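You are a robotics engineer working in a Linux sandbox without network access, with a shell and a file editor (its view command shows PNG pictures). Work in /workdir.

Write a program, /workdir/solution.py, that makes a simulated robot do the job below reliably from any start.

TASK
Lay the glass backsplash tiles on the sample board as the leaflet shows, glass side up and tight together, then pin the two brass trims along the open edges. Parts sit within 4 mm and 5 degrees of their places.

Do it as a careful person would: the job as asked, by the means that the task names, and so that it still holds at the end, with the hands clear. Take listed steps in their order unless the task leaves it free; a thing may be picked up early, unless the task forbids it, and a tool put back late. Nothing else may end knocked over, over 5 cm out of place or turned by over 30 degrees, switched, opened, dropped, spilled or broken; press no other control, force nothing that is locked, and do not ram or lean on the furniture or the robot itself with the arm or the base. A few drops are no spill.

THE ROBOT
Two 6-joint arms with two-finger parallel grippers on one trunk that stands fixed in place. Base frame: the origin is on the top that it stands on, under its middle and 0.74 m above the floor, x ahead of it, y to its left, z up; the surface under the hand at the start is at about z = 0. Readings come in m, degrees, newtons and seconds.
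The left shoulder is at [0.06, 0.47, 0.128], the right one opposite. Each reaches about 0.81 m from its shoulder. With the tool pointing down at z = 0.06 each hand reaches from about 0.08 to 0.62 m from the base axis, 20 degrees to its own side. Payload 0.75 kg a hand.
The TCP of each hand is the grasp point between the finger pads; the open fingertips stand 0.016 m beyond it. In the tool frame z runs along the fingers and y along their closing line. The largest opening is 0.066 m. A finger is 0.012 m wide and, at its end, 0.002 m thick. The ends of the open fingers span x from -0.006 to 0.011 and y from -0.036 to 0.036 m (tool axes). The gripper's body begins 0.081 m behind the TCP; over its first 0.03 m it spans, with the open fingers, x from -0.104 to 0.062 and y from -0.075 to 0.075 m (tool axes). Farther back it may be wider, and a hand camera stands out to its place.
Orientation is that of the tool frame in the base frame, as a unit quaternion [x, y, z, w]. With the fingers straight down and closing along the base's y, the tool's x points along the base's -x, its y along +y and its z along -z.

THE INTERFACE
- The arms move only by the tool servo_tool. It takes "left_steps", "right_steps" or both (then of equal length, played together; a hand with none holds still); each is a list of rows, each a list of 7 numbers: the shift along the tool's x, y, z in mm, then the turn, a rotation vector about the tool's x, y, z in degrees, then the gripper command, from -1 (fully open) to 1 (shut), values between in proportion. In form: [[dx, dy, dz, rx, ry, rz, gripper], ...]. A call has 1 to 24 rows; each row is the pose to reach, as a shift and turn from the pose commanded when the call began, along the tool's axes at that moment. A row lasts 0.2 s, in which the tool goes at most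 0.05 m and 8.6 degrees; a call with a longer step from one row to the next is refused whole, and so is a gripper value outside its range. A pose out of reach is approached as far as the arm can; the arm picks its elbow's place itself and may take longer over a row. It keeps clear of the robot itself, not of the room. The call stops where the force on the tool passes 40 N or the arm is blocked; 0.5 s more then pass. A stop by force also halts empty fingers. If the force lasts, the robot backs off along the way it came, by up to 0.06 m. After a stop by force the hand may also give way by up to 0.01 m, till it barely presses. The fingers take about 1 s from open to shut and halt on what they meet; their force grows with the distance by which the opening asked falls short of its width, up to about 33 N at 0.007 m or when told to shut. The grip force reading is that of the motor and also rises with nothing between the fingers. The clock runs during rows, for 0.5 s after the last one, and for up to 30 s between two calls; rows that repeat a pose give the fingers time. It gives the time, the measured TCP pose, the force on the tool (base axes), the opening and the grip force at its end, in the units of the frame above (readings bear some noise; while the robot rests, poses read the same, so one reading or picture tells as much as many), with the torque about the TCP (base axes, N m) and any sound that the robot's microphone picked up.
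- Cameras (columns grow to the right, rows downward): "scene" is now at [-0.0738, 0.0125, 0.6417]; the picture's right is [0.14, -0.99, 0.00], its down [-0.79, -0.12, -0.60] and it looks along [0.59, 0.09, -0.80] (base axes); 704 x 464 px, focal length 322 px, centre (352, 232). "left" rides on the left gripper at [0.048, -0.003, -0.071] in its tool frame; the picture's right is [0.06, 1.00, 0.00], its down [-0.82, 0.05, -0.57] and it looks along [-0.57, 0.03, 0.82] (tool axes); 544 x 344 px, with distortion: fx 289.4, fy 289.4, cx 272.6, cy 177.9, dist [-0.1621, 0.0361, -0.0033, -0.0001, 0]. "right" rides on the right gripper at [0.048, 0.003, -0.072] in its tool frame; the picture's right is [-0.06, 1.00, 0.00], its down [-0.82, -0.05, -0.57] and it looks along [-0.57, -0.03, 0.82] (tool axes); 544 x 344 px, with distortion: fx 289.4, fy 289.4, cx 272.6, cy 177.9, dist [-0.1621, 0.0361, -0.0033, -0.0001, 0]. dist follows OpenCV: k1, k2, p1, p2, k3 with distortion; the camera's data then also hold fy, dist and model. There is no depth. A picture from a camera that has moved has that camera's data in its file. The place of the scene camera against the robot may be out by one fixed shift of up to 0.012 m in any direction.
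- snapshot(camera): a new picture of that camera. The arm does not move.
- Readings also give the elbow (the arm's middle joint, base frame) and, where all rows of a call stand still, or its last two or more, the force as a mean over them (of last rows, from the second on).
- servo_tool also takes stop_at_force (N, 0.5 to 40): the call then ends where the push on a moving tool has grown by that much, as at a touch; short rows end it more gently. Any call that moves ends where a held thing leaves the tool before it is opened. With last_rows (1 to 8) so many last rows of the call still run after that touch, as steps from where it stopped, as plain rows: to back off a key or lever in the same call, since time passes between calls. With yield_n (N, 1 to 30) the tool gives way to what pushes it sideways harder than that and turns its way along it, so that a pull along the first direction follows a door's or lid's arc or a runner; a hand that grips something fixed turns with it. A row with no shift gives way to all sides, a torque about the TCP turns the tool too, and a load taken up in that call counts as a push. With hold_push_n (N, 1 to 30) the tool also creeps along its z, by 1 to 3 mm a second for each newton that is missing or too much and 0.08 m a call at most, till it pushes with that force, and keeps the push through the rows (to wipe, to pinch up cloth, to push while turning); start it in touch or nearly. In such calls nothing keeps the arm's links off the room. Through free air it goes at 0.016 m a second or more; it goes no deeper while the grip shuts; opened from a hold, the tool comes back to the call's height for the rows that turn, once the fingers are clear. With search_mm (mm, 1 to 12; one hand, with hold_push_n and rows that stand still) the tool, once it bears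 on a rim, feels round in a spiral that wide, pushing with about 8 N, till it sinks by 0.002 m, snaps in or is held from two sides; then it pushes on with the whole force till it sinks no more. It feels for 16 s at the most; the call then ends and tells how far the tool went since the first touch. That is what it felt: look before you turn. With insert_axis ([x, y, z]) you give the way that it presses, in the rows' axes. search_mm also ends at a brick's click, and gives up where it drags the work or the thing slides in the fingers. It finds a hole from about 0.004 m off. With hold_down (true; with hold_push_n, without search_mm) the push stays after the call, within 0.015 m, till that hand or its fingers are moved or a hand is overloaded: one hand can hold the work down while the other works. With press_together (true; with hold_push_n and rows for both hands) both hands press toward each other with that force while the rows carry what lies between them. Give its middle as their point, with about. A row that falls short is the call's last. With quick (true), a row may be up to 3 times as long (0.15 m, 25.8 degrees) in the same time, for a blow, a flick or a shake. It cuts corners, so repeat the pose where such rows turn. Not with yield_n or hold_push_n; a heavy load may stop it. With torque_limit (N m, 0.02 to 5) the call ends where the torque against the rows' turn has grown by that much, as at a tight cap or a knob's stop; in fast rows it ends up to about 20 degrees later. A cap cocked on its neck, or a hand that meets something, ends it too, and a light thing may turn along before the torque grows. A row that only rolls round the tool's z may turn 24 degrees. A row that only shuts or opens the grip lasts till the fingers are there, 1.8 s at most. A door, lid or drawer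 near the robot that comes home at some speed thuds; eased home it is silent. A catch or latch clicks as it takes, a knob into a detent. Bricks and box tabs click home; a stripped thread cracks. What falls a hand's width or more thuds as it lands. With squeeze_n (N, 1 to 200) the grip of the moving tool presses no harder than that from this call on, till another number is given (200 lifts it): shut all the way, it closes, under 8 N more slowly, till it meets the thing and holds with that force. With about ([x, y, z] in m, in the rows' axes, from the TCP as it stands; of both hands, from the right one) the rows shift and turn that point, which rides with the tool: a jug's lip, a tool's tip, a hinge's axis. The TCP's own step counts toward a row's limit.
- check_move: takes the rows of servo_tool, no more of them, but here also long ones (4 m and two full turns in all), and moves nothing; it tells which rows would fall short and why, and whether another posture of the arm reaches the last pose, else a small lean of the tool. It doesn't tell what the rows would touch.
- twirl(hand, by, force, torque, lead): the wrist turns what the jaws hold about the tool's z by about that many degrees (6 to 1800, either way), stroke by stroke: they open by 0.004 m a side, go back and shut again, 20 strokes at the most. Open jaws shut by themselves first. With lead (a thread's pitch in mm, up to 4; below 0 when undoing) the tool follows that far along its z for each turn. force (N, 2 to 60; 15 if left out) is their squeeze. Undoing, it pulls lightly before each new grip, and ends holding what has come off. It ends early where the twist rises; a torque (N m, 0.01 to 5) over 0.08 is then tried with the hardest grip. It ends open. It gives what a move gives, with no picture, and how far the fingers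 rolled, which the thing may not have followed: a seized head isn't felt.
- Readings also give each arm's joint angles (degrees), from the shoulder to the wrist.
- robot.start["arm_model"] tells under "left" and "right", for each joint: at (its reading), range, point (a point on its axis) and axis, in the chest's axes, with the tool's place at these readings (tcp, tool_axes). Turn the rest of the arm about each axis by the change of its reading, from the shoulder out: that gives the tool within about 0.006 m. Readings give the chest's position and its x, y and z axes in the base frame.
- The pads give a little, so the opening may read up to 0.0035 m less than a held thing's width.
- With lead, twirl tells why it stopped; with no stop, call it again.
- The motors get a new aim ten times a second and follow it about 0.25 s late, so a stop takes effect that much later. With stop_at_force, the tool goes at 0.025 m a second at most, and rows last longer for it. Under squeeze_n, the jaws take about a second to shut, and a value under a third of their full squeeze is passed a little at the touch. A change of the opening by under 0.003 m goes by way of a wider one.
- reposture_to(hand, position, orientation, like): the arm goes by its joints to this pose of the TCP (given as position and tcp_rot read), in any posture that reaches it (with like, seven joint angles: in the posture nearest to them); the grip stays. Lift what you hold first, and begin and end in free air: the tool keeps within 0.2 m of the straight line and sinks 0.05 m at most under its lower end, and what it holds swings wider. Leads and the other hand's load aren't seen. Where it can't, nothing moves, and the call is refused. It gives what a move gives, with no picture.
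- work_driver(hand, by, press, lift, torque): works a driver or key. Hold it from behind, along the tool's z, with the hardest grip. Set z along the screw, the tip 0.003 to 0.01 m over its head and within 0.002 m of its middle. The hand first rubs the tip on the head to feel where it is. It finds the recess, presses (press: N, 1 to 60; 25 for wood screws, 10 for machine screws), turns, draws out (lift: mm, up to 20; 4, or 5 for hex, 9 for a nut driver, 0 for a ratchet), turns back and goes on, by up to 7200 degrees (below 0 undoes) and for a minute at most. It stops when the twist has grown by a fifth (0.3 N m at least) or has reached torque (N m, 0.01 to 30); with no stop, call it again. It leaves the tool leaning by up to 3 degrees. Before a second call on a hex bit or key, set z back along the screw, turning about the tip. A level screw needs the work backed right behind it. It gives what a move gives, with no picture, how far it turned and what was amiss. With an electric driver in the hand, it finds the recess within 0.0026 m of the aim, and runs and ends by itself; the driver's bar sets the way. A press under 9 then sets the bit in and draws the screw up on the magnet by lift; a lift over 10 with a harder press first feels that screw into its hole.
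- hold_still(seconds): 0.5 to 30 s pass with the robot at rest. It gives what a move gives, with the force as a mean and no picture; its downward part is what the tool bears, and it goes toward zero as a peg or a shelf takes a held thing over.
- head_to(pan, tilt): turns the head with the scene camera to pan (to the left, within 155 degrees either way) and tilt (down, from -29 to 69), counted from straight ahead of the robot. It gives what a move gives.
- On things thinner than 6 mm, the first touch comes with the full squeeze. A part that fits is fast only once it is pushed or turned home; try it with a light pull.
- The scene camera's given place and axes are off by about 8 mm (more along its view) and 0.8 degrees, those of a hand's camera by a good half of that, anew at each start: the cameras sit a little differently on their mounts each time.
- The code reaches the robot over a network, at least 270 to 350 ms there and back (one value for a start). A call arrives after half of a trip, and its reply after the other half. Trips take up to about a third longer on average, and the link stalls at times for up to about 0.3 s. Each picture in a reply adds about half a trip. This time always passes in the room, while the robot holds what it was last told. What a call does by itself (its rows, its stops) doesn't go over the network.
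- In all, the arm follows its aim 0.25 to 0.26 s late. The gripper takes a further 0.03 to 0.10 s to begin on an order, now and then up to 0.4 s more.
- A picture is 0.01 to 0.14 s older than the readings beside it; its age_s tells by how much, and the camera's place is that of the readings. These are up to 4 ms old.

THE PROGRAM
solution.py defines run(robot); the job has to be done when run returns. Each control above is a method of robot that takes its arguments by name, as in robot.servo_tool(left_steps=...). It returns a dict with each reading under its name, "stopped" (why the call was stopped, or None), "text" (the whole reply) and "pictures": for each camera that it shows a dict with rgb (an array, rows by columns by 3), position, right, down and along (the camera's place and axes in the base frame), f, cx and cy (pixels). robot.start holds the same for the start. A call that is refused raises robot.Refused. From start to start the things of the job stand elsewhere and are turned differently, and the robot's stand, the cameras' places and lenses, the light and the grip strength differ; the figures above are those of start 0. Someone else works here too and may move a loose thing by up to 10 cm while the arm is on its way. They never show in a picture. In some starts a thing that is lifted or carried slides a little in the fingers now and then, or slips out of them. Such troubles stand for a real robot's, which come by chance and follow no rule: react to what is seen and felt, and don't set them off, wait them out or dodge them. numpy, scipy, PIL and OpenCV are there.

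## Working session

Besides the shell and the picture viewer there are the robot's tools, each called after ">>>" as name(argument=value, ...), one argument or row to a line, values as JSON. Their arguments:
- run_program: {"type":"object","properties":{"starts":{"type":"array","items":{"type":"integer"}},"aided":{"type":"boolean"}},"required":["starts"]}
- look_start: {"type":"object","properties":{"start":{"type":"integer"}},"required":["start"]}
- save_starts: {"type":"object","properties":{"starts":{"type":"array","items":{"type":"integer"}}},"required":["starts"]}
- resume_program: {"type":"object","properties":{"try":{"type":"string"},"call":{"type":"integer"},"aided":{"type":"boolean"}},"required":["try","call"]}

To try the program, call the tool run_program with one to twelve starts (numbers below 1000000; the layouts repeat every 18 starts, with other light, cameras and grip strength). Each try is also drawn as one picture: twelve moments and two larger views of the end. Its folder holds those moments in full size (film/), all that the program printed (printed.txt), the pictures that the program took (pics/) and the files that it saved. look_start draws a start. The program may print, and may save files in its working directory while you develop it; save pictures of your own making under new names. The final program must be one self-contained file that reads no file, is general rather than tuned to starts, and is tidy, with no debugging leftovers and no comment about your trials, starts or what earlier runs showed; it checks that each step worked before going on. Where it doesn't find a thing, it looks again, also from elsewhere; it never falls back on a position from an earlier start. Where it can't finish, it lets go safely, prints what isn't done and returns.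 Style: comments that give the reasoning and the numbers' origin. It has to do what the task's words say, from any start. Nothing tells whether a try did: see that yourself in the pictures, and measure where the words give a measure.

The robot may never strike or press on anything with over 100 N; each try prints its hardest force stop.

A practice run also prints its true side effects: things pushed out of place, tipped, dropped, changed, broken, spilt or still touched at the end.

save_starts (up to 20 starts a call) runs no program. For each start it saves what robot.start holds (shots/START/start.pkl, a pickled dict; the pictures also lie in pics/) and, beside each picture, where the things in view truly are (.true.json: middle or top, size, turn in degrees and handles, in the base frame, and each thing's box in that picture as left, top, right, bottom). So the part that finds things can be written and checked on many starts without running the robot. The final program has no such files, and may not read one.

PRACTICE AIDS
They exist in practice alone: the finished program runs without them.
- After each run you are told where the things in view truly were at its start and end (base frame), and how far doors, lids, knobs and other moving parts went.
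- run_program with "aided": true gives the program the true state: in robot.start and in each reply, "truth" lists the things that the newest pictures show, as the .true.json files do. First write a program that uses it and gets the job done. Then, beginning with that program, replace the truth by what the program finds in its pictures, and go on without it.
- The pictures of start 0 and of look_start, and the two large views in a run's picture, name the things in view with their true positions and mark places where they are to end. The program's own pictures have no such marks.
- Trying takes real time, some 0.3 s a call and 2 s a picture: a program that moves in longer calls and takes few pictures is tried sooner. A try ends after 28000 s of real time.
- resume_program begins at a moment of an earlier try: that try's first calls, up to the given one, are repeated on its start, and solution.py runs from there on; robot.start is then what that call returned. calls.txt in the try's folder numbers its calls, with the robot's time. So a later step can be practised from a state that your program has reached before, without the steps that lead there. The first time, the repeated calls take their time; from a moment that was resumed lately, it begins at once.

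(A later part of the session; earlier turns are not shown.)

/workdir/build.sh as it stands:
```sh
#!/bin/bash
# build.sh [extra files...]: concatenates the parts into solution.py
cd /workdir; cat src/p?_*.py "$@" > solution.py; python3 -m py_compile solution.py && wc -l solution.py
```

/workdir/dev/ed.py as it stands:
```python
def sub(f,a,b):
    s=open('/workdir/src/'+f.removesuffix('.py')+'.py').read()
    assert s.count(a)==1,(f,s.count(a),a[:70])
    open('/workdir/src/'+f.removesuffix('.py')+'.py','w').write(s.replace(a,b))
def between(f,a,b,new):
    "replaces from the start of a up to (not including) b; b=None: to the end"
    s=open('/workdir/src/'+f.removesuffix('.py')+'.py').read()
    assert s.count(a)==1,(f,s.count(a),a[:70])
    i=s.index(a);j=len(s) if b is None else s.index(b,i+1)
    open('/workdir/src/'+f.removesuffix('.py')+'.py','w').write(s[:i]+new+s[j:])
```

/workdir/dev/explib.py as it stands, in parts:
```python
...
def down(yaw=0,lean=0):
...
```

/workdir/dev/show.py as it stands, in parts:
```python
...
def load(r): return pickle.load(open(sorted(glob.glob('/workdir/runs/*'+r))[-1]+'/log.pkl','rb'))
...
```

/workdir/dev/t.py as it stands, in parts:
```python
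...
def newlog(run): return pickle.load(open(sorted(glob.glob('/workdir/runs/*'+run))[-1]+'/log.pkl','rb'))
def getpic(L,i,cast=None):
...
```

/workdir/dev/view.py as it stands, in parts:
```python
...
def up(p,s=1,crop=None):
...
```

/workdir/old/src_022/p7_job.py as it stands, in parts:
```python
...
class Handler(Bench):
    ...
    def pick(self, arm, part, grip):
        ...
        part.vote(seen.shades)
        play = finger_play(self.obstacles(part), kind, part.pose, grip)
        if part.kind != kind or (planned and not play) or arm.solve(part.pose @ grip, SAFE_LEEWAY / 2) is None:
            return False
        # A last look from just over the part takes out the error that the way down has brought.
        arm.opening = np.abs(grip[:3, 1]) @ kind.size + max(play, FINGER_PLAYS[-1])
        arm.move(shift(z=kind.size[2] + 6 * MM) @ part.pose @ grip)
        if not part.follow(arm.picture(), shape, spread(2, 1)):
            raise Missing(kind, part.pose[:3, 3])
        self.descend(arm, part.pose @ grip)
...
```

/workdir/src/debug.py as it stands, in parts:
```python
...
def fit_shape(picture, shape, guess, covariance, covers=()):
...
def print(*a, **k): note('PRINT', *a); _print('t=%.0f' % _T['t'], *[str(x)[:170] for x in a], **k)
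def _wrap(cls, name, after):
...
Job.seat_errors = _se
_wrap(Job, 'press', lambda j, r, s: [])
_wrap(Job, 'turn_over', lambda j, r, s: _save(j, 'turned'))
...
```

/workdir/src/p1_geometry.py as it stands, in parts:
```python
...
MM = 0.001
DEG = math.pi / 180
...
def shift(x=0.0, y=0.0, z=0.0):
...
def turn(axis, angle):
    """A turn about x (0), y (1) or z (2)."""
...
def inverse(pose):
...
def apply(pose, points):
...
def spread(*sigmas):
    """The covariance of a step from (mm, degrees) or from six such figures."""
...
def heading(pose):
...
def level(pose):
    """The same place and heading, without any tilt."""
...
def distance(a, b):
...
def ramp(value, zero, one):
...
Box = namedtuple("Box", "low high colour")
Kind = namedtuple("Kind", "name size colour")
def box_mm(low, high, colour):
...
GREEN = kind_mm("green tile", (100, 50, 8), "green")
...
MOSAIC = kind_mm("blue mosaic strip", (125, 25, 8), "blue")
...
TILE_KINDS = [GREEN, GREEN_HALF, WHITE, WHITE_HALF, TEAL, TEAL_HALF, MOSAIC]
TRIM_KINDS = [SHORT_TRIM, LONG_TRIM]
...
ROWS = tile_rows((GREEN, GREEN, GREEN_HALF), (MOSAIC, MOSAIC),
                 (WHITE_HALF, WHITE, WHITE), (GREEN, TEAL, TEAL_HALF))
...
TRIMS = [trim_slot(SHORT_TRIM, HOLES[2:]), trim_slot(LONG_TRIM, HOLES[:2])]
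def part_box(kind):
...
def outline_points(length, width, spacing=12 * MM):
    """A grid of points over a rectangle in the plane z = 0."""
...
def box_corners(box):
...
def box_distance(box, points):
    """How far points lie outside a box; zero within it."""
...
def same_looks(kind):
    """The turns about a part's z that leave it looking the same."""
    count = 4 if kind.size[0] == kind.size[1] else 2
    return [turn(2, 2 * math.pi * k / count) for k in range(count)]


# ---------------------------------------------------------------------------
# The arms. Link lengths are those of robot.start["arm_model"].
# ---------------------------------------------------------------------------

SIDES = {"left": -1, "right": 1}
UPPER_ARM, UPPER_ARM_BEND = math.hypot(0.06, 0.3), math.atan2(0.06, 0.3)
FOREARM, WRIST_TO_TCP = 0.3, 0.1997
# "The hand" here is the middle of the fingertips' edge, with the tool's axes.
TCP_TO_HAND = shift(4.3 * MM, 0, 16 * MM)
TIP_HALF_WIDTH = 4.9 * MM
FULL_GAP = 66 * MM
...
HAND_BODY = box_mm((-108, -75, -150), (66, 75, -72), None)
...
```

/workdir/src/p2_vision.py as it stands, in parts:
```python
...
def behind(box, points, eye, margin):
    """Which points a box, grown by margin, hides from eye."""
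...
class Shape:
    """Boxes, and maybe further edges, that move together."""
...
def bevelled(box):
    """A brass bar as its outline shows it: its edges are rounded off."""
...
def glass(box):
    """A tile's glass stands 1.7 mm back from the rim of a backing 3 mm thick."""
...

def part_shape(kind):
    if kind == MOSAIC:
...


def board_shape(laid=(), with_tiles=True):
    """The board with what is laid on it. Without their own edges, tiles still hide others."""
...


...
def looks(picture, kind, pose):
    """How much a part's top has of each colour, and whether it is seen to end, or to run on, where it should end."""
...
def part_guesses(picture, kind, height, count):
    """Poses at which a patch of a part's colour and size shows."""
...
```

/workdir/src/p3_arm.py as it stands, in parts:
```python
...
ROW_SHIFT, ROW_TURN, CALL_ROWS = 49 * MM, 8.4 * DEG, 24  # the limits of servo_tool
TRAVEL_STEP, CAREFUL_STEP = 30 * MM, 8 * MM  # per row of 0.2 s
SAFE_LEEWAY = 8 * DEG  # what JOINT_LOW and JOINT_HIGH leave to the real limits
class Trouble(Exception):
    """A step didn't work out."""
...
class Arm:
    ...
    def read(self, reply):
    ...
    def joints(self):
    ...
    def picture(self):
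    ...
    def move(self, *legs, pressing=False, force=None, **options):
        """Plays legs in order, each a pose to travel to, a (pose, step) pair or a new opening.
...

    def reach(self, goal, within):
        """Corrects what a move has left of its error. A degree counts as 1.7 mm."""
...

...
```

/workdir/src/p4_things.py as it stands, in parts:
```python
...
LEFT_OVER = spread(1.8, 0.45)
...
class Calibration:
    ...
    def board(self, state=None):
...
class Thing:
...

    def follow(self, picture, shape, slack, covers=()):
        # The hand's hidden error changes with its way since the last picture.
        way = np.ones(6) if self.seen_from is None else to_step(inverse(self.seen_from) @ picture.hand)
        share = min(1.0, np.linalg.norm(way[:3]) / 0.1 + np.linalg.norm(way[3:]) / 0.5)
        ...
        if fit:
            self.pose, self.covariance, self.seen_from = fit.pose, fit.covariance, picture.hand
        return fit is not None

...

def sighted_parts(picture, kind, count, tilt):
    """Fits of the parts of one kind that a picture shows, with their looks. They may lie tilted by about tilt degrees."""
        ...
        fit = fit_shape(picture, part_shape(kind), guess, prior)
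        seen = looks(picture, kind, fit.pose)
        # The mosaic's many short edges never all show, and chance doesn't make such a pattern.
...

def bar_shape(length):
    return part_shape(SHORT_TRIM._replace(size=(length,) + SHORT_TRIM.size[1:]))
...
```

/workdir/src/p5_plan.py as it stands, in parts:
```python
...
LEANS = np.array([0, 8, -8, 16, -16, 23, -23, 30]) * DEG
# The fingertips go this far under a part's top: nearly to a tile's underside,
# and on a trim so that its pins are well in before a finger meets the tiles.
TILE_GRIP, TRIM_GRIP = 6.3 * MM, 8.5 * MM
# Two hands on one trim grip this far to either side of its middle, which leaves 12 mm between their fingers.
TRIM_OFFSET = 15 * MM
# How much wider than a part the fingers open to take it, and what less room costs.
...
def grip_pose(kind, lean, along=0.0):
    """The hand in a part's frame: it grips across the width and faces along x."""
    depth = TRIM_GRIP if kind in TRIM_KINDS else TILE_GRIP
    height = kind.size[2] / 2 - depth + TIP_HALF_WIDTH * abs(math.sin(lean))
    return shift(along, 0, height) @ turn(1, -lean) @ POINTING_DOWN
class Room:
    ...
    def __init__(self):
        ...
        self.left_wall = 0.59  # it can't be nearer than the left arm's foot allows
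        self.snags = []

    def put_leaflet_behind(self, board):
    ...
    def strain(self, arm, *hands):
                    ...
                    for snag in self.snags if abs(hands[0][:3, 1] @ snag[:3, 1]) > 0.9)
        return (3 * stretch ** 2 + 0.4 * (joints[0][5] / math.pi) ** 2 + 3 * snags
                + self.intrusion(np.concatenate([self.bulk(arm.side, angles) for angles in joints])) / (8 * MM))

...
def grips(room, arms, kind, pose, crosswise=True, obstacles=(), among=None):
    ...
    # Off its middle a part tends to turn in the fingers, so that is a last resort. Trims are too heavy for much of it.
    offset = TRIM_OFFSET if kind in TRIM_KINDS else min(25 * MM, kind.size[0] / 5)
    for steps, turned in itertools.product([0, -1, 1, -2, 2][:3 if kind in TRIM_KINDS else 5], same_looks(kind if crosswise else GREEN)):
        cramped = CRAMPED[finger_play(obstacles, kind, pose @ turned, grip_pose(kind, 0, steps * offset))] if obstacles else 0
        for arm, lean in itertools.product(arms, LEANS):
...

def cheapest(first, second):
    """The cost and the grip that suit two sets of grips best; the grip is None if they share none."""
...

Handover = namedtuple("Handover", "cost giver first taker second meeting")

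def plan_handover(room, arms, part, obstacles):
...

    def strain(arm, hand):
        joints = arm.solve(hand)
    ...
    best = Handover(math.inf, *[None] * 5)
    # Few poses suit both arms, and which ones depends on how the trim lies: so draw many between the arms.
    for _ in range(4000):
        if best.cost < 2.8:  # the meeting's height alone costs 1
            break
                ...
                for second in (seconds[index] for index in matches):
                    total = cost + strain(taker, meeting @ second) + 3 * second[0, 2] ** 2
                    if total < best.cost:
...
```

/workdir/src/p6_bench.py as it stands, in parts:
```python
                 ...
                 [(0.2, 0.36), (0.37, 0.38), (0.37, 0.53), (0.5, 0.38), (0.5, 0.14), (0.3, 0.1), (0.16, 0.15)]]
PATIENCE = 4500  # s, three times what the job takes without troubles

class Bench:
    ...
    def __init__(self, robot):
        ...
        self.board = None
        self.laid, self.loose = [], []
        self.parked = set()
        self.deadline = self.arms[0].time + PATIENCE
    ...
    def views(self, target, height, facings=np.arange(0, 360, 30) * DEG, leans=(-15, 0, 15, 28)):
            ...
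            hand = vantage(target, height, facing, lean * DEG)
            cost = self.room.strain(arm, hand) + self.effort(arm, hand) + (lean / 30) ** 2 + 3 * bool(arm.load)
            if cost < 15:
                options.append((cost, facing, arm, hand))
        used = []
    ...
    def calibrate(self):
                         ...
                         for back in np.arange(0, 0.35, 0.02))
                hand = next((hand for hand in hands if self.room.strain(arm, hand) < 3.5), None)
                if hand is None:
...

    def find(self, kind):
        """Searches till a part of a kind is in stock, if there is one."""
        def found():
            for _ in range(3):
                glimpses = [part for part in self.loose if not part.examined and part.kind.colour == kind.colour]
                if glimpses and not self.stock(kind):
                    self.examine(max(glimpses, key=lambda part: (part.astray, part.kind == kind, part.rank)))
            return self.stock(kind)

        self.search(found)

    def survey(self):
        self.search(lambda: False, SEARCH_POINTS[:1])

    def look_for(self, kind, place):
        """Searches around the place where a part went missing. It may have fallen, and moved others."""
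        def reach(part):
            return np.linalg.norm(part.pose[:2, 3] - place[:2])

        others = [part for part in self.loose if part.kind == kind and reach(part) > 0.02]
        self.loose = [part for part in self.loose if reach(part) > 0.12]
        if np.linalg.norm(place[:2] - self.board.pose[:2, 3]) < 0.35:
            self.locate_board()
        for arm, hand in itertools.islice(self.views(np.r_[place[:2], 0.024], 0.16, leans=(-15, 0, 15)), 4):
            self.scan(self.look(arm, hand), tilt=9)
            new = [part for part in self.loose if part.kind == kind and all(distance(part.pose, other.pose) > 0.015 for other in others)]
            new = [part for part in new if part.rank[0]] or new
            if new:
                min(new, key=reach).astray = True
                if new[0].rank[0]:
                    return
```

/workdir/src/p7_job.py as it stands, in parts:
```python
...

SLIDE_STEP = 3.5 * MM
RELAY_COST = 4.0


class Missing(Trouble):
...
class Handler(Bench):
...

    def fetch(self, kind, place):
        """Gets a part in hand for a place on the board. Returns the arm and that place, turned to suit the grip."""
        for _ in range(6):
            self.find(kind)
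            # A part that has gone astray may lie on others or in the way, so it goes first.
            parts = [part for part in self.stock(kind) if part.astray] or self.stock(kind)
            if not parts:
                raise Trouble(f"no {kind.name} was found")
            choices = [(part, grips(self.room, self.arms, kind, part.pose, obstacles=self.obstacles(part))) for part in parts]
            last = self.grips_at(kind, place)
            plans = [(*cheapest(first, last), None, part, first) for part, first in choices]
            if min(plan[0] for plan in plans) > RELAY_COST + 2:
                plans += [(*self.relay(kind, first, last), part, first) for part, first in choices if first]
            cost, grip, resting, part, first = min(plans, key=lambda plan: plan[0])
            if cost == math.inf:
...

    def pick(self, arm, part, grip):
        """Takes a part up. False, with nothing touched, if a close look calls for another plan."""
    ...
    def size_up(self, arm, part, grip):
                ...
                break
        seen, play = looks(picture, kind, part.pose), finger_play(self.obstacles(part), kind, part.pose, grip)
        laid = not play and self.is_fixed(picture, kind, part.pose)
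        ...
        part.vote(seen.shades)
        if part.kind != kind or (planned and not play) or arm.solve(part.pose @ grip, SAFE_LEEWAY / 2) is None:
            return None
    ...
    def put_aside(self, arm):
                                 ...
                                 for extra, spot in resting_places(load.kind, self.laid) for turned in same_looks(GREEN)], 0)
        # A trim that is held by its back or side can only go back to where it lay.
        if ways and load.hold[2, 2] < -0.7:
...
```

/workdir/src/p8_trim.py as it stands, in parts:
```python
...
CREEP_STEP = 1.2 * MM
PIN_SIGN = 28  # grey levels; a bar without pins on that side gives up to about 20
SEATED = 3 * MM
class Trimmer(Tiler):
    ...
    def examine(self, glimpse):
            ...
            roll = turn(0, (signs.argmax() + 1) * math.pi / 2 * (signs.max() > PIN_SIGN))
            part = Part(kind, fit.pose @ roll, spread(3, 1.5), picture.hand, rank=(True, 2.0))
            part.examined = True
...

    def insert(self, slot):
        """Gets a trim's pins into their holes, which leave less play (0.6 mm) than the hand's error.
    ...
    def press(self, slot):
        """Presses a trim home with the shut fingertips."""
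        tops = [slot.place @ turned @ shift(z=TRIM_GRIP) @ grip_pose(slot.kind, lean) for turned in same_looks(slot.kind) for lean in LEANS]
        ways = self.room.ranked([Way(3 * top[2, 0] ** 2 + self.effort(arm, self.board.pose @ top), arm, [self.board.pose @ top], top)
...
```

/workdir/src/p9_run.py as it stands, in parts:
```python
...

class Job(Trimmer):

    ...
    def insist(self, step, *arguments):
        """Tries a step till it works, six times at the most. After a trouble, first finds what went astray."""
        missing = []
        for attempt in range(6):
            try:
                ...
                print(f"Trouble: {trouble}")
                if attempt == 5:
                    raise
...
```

```bash
cd /workdir && export OMP_NUM_THREADS=1 && python3 - <<'E'
import sys; sys.path.insert(0,'dev')
from ed import *
# geometry
sub('p1_geometry','''    return [turn(2, 2 * math.pi * k / count) for k in range(count)]
''','''    return [turn(2, 2 * math.pi * k / count) for k in range(count)]


def face_up(pose):
    return pose[2, 2] > math.cos(45 * DEG)


def as_it_lies(kind, pose):
    """The roll about a part's length that brings z out of its uppermost face, and its kind with the sizes so rolled."""
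    quarters = max(range(4), key=lambda count: (pose @ turn(0, count * math.pi / 2))[2, 2])
    length, width, thickness = kind.size
    return turn(0, quarters * math.pi / 2), kind._replace(size=(length, thickness, width)) if quarters % 2 else kind
''')
# vision
between('p2_vision',"def part_shape(kind):","def board_shape(",'''class TileShape(Shape):
    """A tile. Its whitish backing makes a part of the outline only from the side or from behind."""

    def __init__(self, kind):
        body = part_box(kind)
        boxes = [glass(body)]
        if kind == MOSAIC:
            square = glass(box_mm((-12.5, -12.5, -4), (12.5, 12.5, 4), None))
            boxes = [Box(square.low + (k * 25 * MM, 0, 0), square.high + (k * 25 * MM, 0, 0), "light blue" if k % 2 else "dark blue")
                     for k in range(-2, 3)]
        super().__init__(boxes)
        self.backed = Shape(boxes + [Box(body.low, body.high - (0, 0, 5 * MM), "white")])

    def edges(self, eye):
        return super().edges(eye) if eye[2] > 0.25 * np.linalg.norm(eye) else self.backed.edges(eye)


def part_shape(kind):
    return TileShape(kind) if kind in TILE_KINDS else Shape([bevelled(part_box(kind))])


''')
# things
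sub('p4_things','''    def follow(self, picture, shape, slack, covers=()):
        # The hand's''','''    def follow(self, picture, shape, slack, covers=()):
        """Returns the support that the picture gives; zero if it doesn't show the thing."""
        # The hand's''')
sub('p4_things','''            self.pose, self.covariance, self.seen_from = fit.pose, fit.covariance, picture.hand
        return fit is not None''','''            self.pose, self.covariance, self.seen_from = fit.pose, fit.covariance, picture.hand
        return fit.support if fit else 0.0''')
between('p4_things',"def sighted_parts(","        seen = looks(picture, kind, fit.pose)",'''def guess_spread(picture, guess, *sigmas):
    """The covariance of a guess whose height was assumed: if it lies lower, it is farther along the line of sight."""
    ray = picture.camera[:3, 3] - guess[:3, 3]
    ray = guess[:3, :3].T @ ray * 12 * MM / ray[2]
    covariance = spread(*sigmas)
    covariance[:3, :3] += np.outer(ray, ray)
    return covariance


def sighted_parts(picture, kind, count, tilt):
    """Fits of the parts of one kind that a picture shows, with their looks. They may lie tilted by about tilt degrees."""
    for guess in part_guesses(picture, kind, 24 * MM, count):  # the usual height of a part's middle
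        prior = guess_spread(picture, guess, 13.5 if kind in TRIM_KINDS else 6, 6, 4, tilt, tilt, 5)
        fit = fit_shape(picture, part_shape(kind), guess, prior)
''')
sub('p4_things','''def bar_shape(length):''','''def tumbled_tiles(picture, kind):
    """Tiles that may lie steeply tilted, on edge or face down. Their glass or backing then shows, maybe foreshortened."""
    length, width, thickness = kind.size
    for (colour, side), share in itertools.product(((kind.colour, 1), ("white", -1)), (1, 0.55)):
        patch = Kind(kind.name, (length, width * share, thickness), colour)
        turns = same_looks(patch)
        for guess, turned, roll in itertools.product(part_guesses(picture, patch, 18 * MM, 3), turns[:len(turns) // 2], range(30, 360, 30)):
            pose = guess @ turned @ turn(0, roll * DEG)
            ray = picture.camera[:3, 3] - pose[:3, 3]
            # The share of the width that this side would cover in a view from above.
            if abs(side * pose[:3, 2] @ ray / ray[2] - share) < 0.35:
                fit = fit_shape(picture, part_shape(kind), pose, guess_spread(picture, pose, 5, 5, 5, 12, 8, 8))
                if fit.support > GOOD_SUPPORT and fit.seen > 120 and apply(fit.pose, box_corners(part_box(kind)))[:, 2].min() > -8 * MM:
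                    yield Part(kind, fit.pose, fit.covariance, picture.hand, rank=(True, 2.0))


def bar_shape(length):''')
# arm
sub('p3_arm','''    def reach(self, goal, within):''','''    def wipe(self, goal, force):
        """Slides the fingertips to a goal, pushing down with a force whatever the height does. Five still rows find the touch."""
        self.move(*[self.opening] * 5, (goal, SLIDE_STEP), pressing=True, hold_push_n=force)
        self.command, self.command_known = self.reading, False

    def reach(self, goal, within):''')
sub('p3_arm',"TRAVEL_STEP, CAREFUL_STEP = 30 * MM, 8 * MM  # per row of 0.2 s","TRAVEL_STEP, CAREFUL_STEP, SLIDE_STEP = 30 * MM, 8 * MM, 3.5 * MM  # per row of 0.2 s")
sub('p7_job',"SLIDE_STEP = 3.5 * MM\nRELAY_COST = 4.0\n","RELAY_COST = 4.0\nDRAG_FORCE = 3.0  # the robot adds some newtons for friction; a tile follows the fingertips from about 4 N on\n")
# plan
sub('p5_plan','''# The fingertips go this far under a part's top: nearly to a tile's underside,
# and on a trim so that its pins are well in before a finger meets the tiles.
TILE_GRIP, TRIM_GRIP = 6.3 * MM, 8.5 * MM
# Two hands on one trim grip this far to either side of its middle, which leaves 12 mm between their fingers.
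TRIM_OFFSET = 15 * MM''','''# The fingertips go this far under a part's top, so that a trim's pins are well
# in before a finger meets the tiles; but they stay a little over a tile's underside.
GRIP_DEPTH, UNDER_FINGERS = 8.5 * MM, 1.7 * MM
# Two hands on one part grip this far to either side of its middle, which leaves 12 mm between their fingers.
SHARED_GRIP = 15 * MM''')
sub('p5_plan',"    depth = TRIM_GRIP if kind in TRIM_KINDS else TILE_GRIP\n","    depth = min(GRIP_DEPTH, kind.size[2] - UNDER_FINGERS)\n")
sub('p8_trim',"shift(z=TRIM_GRIP)","shift(z=GRIP_DEPTH)")
sub('p5_plan','''        self.snags = []
''','''        self.snags, self.drags = [], []
''')
sub('p5_plan','''        return (3 * stretch ** 2 + 0.4 * (joints[0][5] / math.pi) ** 2 + 3 * snags
''','''        # A hand that is rolled to suit a tilted part may lower its body's flank onto the board.
        flank = hands[0][2, 3] + HAND_BODY.high[2] * hands[0][2, 2] - HAND_BODY.high[1] * abs(hands[0][2, 1])
        return (3 * stretch ** 2 + 0.4 * (joints[0][5] / math.pi) ** 2 + 3 * snags + 10 * ramp(flank, 40 * MM, 15 * MM)
''')
sub('p5_plan','''    offset = TRIM_OFFSET if kind in TRIM_KINDS else min(25 * MM, kind.size[0] / 5)
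    for steps, turned in itertools.product([0, -1, 1, -2, 2][:3 if kind in TRIM_KINDS else 5], same_looks(kind if crosswise else GREEN)):
        cramped''','''    offset, count = (SHARED_GRIP, 3) if kind.colour == "brass" else (min(25 * MM, kind.size[0] / 5), 5)
    for steps, turned in itertools.product([0, -1, 1, -2, 2][:count], same_looks(kind if crosswise else GREEN)):
        if among is not None and all(grip.along != steps * offset for grip in among):
            continue
        cramped''')
between('p5_plan','Handover = namedtuple(',"    def strain(arm, hand):",'''def drags(room, arms, kind, pose, obstacles):
    """Offsets by which a part can be drawn aside, each with its cost and that of a grip there."""
    among = [Grip(side, lean, 0.0) for side in SIDES for lean in LEANS[[0, 3, 4, 7]]]
    outline = apply(pose, outline_points(kind.size[0] - 5 * MM, kind.size[1] - 5 * MM))

    def caught(points):
        return room.intrusion(points) // (10 * MM) + sum(np.sum(box_distance(box, apply(inverse(place), points)) == 0) for box, place in obstacles)

    for angle in np.arange(0, 360, 45) * DEG:
        direction = turn(2, heading(pose) + angle)[:3, 0]
        # Not all obstacles are known: sideways is the likelier way out, and no way should be tried twice.
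        cost = 2 + 0.5 * abs(math.cos(angle)) + 3 * sum(math.dist(place, pose[:3, 3]) < 0.06 and direction @ tried > 0.5 for place, tried in room.drags)
        for length in (25 * MM, 50 * MM, 75 * MM, 100 * MM):
            if any(caught(outline + (length - back) * direction) > caught(outline) for back in (0, 12 * MM)):
                break
            there = grips(room, arms, kind, shift(*length * direction) @ level(pose), obstacles=obstacles, among=among)
            yield cost + length / (60 * MM) + cheapest(there)[0], length * direction


def touching_poses(kind, pose):
    """Ways for the shut fingertips to rest on a part's top, as (cost, hand)."""
    for along, facing, lean in itertools.product((0, -0.35, 0.35), np.arange(0, 360, 45) * DEG, LEANS[[0, 3, 4, 7]]):
        top = apply(pose, (along * kind.size[0], 0, kind.size[2] / 2)) + (0, 0, TIP_HALF_WIDTH * abs(math.sin(lean)))
        yield (lean / (25 * DEG)) ** 2 + 8 * abs(along), hand_pose(*top, heading(pose) + facing, lean)


Handover = namedtuple("Handover", "cost giver first taker second meeting")


def plan_handover(room, arms, part, obstacles):
    """How one hand can lift a part that lies on its face or side, and hold it out for the other to take the right way up.

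    first and second are the two hands in the part's frame, meeting is the part's pose in the air.
    """
    kind, rng = part.kind, np.random.default_rng(0)
    roll, lying = as_it_lies(kind, part.pose)
    firsts, seconds = ([rolled @ turned @ grip_pose(sized, lean, along)
                        for along in (SHARED_GRIP, -SHARED_GRIP) for turned in same_looks(sized) for lean in LEANS[[0, 3, 4, 6, 7]]]
                       for rolled, sized in ((roll, lying), (np.eye(4), kind)))
    body = np.array(list(itertools.product(*np.linspace(HAND_BODY.low, HAND_BODY.high, 6).T)))
    lifts = []
    for giver, first in itertools.product(arms, firsts):
        hand = part.pose @ first
        cost = room.strain(giver, hand, above(hand)) + CRAMPED[finger_play(obstacles, kind, part.pose, first)]
        if cost < math.inf:
            # The second grip lies on the part's other half, and keeps the grippers' bodies apart.
            matches = [index for index, second in enumerate(seconds) if first[:2, 3] @ second[:2, 3] < -SHARED_GRIP ** 2 / 2
                       and box_distance(HAND_BODY, apply(inverse(first) @ second, body)).min() > 5 * MM]
            lifts.append((cost + 3 * (roll[:3, 2] @ first[:3, 0]) ** 2, giver, first, matches))
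    least = min((lift[0] for lift in lifts), default=0)

''')
sub('p5_plan',"which ones depends on how the trim lies","which ones depends on how the part lies")
sub('p5_plan',"        if best.cost < 2.8:  # the meeting's height alone costs 1","        if best.cost < least + 2.6:  # the meeting's height alone costs 1")
sub('p5_plan',"3 * second[0, 2] ** 2","3 * second[2, 0] ** 2")
between('p5_plan','def cheapest(first, second):','def drags(','''def cheapest(*sets):
    """The cost and the grip that suit some sets of grips best; the grip is None if they share none."""
    return min([(sum(each[grip][0] for each in sets), grip) for grip in set.intersection(*map(set, sets))] or [(math.inf, None)])


''')
# bench
sub('p6_bench','''            cost = self.room.strain(arm, hand) + self.effort(arm, hand) + (lean / 30) ** 2 + 3 * bool(arm.load)
            if cost < 15:
                options.append((cost, facing, arm, hand))''','''            strain = self.room.strain(arm, hand)
            if strain < VIEW_STRAIN:
                options.append((strain + self.effort(arm, hand) + (lean / 30) ** 2 + 3 * bool(arm.load), facing, arm, hand))''')
s=open('src/p6_bench.py').read().replace("self.room.strain(arm, hand) < 3.5","self.room.strain(arm, hand) < VIEW_STRAIN");open('src/p6_bench.py','w').write(s)
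sub('p6_bench',"PATIENCE = 4500","VIEW_STRAIN = 3.5  # allows for a stretched arm, or for using up half of the room kept to the leaflet\nPATIENCE = 4500")
sub('p6_bench',"        self.laid, self.loose = [], []\n","        self.laid, self.loose, self.lost = [], [], {}\n")
between('p6_bench',"    def find(self, kind):","    def survey(self):",'''    def find(self, kind):
        """Searches till a part of a kind is in stock, if there is one."""
        def found():
            for _ in range(3):
                glimpses = [part for part in self.loose if not part.examined and part.kind.colour == kind.colour
                            and (part.astray or not self.stock(kind))]
                if glimpses:
                    self.examine(max(glimpses, key=lambda part: (part.astray, part.kind == kind, part.rank)))
            return self.stock(kind)

        self.search(found)
        if not self.stock(kind) and kind in self.lost:
            self.look_for(kind, self.lost[kind])
            found()

''')
between('p6_bench',"    def look_for(self, kind, place):",None,'''    def look_for(self, kind, place):
        """Searches around the place where a part went missing. It may have fallen, and moved others."""
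        def reach(part):
            return math.dist(part.pose[:2, 3], place[:2])

        def is_new(part):
            return part.kind == kind and all(other.kind != kind or distance(part.pose, other.pose) > 0.015 for other in known)

        known = [part for part in self.loose if part.kind != kind or reach(part) > 0.02]
        self.loose, self.lost[kind] = [part for part in self.loose if reach(part) > 0.12], place
        if math.dist(place[:2], self.board.pose[:2, 3]) < 0.35:
            self.locate_board()
        pictures, found = [], None
        for arm, hand in itertools.islice(self.views(np.r_[place[:2], 0.024], 0.16, leans=(-15, 0, 15)), 4):
            pictures.append(self.look(arm, hand))
            self.scan(pictures[-1], tilt=9)
            found = min(filter(is_new, self.loose), key=lambda part: (not part.rank[0], reach(part)), default=None)
            # White glass has the colour of a backing, so it takes more views to tell which side is up.
            if found and found.rank[0] and kind.colour != "white":
                break
        else:
            if kind in TILE_KINDS:
                found = self.find_tumbled(kind, pictures, known, found)
        if found:
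            found.astray = True

    def find_tumbled(self, kind, pictures, known, rival):
        """The tile, however it lies, that several pictures agree on best. A rival may have been sighted face up."""
        def agreement(part):
            supports = [part.follow(picture, part_shape(kind), 0) for picture in pictures]
            return sum(support - FAIR_SUPPORT for support in supports if support) * (sum(support > GOOD_SUPPORT for support in supports) > 1)

        def alike(part, others):
            return [other for other in others if other.kind.colour in (kind.colour, "white") and other.overlaps(part)]

        parts = [part for picture in pictures for part in tumbled_tiles(picture, kind) if not alike(part, known)
                 and not any(self.is_fixed(picture, kind._replace(colour=colour), part.pose) for colour in (kind.colour, "white"))]
        score, best = max(((agreement(part), part) for part in parts), key=lambda pair: pair[0], default=(0, None))
        if score <= (agreement(rival) + 0.05 if rival else 0):
            return rival
        self.loose = [other for other in self.loose if other not in alike(best, self.loose)] + [best]
        return best
''')
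# handler
between('p7_job',"    def fetch(self, kind, place):","            choices = [",'''    def fetch(self, kind, place):
        """Gets a part in hand for a place on the board. Returns the arm and that place, turned to suit the grip."""
        for _ in range(8):
            self.find(kind)
            # A part that has gone astray may lie on others or in the way, so it goes first.
            parts = [part for part in self.stock(kind) if part.astray][:1] or self.stock(kind)
            if not parts:
                raise Trouble(f"no {kind.name} was found")
            if parts[0].astray and self.make_room(parts[0]):
                continue
            if not face_up(parts[0].pose):
                self.turn_over(parts[0])
                continue
''')
sub('p7_job','''    def pick(self, arm, part, grip):''','''    def make_room(self, part):
        """Drags a part aside with the fingertips, if that is worth it for a better grip. Returns whether it did."""
        roll, kind = as_it_lies(part.kind, part.pose)
        pose, obstacles = part.pose @ roll, self.obstacles(part)
        here = grips(self.room, self.arms, kind, pose, obstacles=obstacles)
        limit = cheapest({grip: here[grip] for grip in here if abs(grip.along) < 30 * MM})[0]
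        offsets = [each for each in drags(self.room, self.arms, kind, pose, obstacles) if each[0] < limit] if limit > 2.5 else []
        for _, offset in sorted(offsets, key=lambda each: each[0])[:3]:
            ways = self.room.ranked([Way(extra + self.effort(arm, hand), arm, [hand, shift(*offset) @ hand], None)
                                     for arm in self.arms for extra, hand in touching_poses(kind, pose)], 1)
            if ways:
                self.drag(ways[0].arm, part, ways[0].hands[0], offset)
                return True
        return False

    def drag(self, arm, part, hand, offset):
        """Sets the fingertips on a part and draws it by an offset, then looks where it has got to."""
        before = part.pose[:3, 3]
        self.room.drags.append((before, offset / np.linalg.norm(offset)))
        with self.room.wary(hand):
            if not part.follow(self.look(arm, above(hand)), part_shape(part.kind), PART_SLACK):
                raise Missing(part.kind, before)
            hand = shift(*part.pose[:3, 3] - before) @ hand
            arm.move(2 * MM, shift(z=12 * MM) @ hand)
            arm.move((hand, SLIDE_STEP), pressing=True)
            arm.wipe(shift(*offset) @ arm.hand, DRAG_FORCE)
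        arm.move((above(arm.hand), CAREFUL_STEP))
        self.loose.remove(part)
        self.look_for(part.kind, before + 0.7 * offset)

    def turn_over(self, part):
        """Passes a part from hand to hand, and sets it on the board the right way up."""
        cost, giver, first, taker, second, meeting = plan_handover(self.room, self.arms, part, self.obstacles(part))
        if cost == math.inf:
            raise Trouble(f"the hands can't turn the {part.kind.name} over")
        if not self.pick(giver, part, first):
            return
        self.go(giver, meeting @ inverse(giver.load.hold))
        giver.load.follow(giver.picture())
        # Each hand is unsure of its place by some millimetres, so the second one goes by its own pictures.
        held = Part(part.kind, giver.hand @ giver.load.hold, spread(4, 1.5))
        openings = {giver: giver.load.width + FINGER_PLAYS[0], taker: part.kind.size[1] + FINGER_PLAYS[0]}
        taker.opening = openings[taker]
        try:
            for back in (60 * MM, 20 * MM):
                self.go(taker, held.pose @ shift(z=back) @ second, alone=False)
                if not held.follow(taker.picture(), part_shape(part.kind), PART_SLACK):
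                    raise Trouble(f"the {taker.side} hand doesn't see the {part.kind.name} held out to it")
            taker.move((held.pose @ second, CAREFUL_STEP))
            taker.reach(held.pose @ second, 2 * MM)
            hand = taker.hand
            taker.move(0.0, pressing=True)
            taker.load = Load(held, hand)
            if not taker.holding:
                taker.load = None
                raise Trouble(f"the {taker.side} hand missed the {part.kind.name}")
            giver.load = None
        finally:
            empty = taker if giver.load else giver
            empty.move(openings[empty], (empty.hand @ shift(z=-HOVER), CAREFUL_STEP))
        self.put_aside(taker)

    def pick(self, arm, part, grip):''')
between('p7_job',"        seen, play = looks(","        if part.kind != kind or",'''        play = finger_play(self.obstacles(part), kind, part.pose, grip)
        if face_up(part.pose):
            seen, laid = looks(picture, kind, part.pose), not play and self.is_fixed(picture, kind, part.pose)
            # A part that has gone astray may well lie next to one of its colour.
            if laid or max(seen.shades.values()) < 0.15 or (seen.runs_on and part.rank[0] and not part.astray):
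                raise Missing(kind, part.pose[:3, 3])
            part.vote(seen.shades)
''')
sub('p7_job',"# A trim that is held by its back or side","# A part that is held by its back or side")
between('p8_trim',"    def find(self, kind):","    def insert(self, slot):","")
sub('p8_trim',"picture.hand, rank=(True, 2.0))","picture.hand, (True, 2.0), glimpse.astray)")
sub('p8_trim',"PIN_SIGN = 28  # grey levels; a bar without pins on that side gives up to about 20","PIN_SIGN = 37  # grey levels; pins give 45 or more, a patterned ground up to 30")
sub('p9_run',"six times at the most","TRIES times at the most")
sub('p9_run',"for attempt in range(6):","for attempt in range(TRIES):")
sub('p9_run',"if attempt == 5:","if attempt == TRIES - 1:")
sub('p9_run',"class Job(Trimmer):","TRIES = 10\n\n\nclass Job(Trimmer):")
sub('debug',"_wrap(Job, 'press',","_wrap(Job, 'drag', lambda j, r, a, p, h, o: [a.side, p.kind.name, np.round(p.pose[:3, 3] * 1e3), 'by', np.round(o * 1e3)])\n_wrap(Job, 'find_tumbled', lambda j, r, k, *a: [k.name, r and (np.round(r.pose[:3, 3] * 1e3), 'tilt %.0f' % (math.acos(np.clip(r.pose[2, 2], -1, 1)) / DEG))])\n_wrap(Job, 'press',")
E
./build.sh && python3 dev/lint.py
cat > dev/ttum.py <<'E'
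# ttum.py: replays look_for's pictures after drops and checks what is found against the truth
exec(open('/workdir/dev/t.py').read())
K={k.name:k for k in TILE_KINDS+TRIM_KINDS}
def case(run,first,name,force=False):
    L=newlog(run);P=L['pics'];idx=[]
    for i in range(first,len(P)):
        if P[i]['where'].endswith('look_for>look'): idx.append(i)
        elif idx: break
    s=[s for s in L['saves'] if s['n']<P[first]['n']][-1]
    j=Job.__new__(Job);j.room=Room();j.room.leaflet=s['leaflet'];j.board=Thing(P[idx[0]]['board'],LEFT_OVER);j.laid=[(sum(ROWS,[])+TRIMS)[i] for i in s['laid']];j.loose=[];j.lost={}
    for d in s['loose']:
        p=Part(K[d['kind']],d['pose'],d['covariance']);p.__dict__.update({**d,'kind':p.kind});j.loose.append(p)
    h=P[first-1]['hand'][:3,3];taken=min((p for p in j.loose if p.kind.name==name),key=lambda p:math.dist(p.pose[:3,3],h),default=None)
    if taken and math.dist(taken.pose[:2,3],h[:2])<.03: j.loose.remove(taken)
    cast=None if 'cast' in P[idx[0]] else None
    pics=iter([getpic(L,i) for i in idx]);j.views=lambda *a,**k:[(None,None)]*len(idx);j.look=lambda *a:next(pics);j.locate_board=lambda:None
    place=next((d['hand'][:3,3] for d in L.get('drops',[]) if d['pic']==first),P[idx[0]]['hand'][:3,3])
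    t0=time.time();j.look_for(K[name],place);A=[p for p in j.loose if p.astray and p.kind.name==name]
    T=[t for i in idx for t in P[i]['truth'] if t['name']==name]
    out='none'
    if A and T:
        p=A[-1];t=min(T,key=lambda t:math.dist(t['centre'],p.pose[:3,3]));out='err %s tilt %.0f (true %s) rank %s'%(np.round((p.pose[:3,3]-t['centre'])*1e3),math.acos(p.pose[2,2])/DEG,t['tilt'],np.round(p.rank,1))
    print(run,first,name,len(idx),'pics',out,'%.0fs'%(time.time()-t0),flush=True);return j,L
if __name__=='__main__':
    for a in (('022_start3',50,'blue mosaic strip'),('025_start2',44,'green half tile'),('025_start7',154,'teal half tile'),('025_start5',64,'blue mosaic strip'),('025_start1',27,'green tile')): case(*a)
E
timeout 500 python3 dev/ttum.py
```

```text
2354 solution.py
022_start3 50 blue mosaic strip 4 pics err [ 4.  2. -0.] tilt 123 (true 125) rank [1. 2.] 33s
025_start2 44 green half tile 4 pics err [-1.  3. -6.] tilt 178 (true 180) rank [1. 2.] 24s
025_start7 154 teal half tile 4 pics err [-0. -5. -4.] tilt 178 (true 180) rank [1. 2.] 23s
025_start5 64 blue mosaic strip 4 pics err [164. 116.   2.] tilt 144 (true 90) rank [1. 2.] 27s
025_start1 27 green tile 4 pics err [ 2. -0.  5.] tilt 10 (true 7) rank [0. 1.] 20s
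```

```bash
cd /workdir && ls && wc -l src/*.py
```

```text
__pycache__
build.sh
dev
old
pics
runs
shots
solution.py
src
start0
v
   146 src/debug.py
   290 src/p1_geometry.py
   483 src/p2_vision.py
   174 src/p3_arm.py
   255 src/p4_things.py
   318 src/p5_plan.py
   274 src/p6_bench.py
   351 src/p7_job.py
   146 src/p8_trim.py
    63 src/p9_run.py
  2500 total
```

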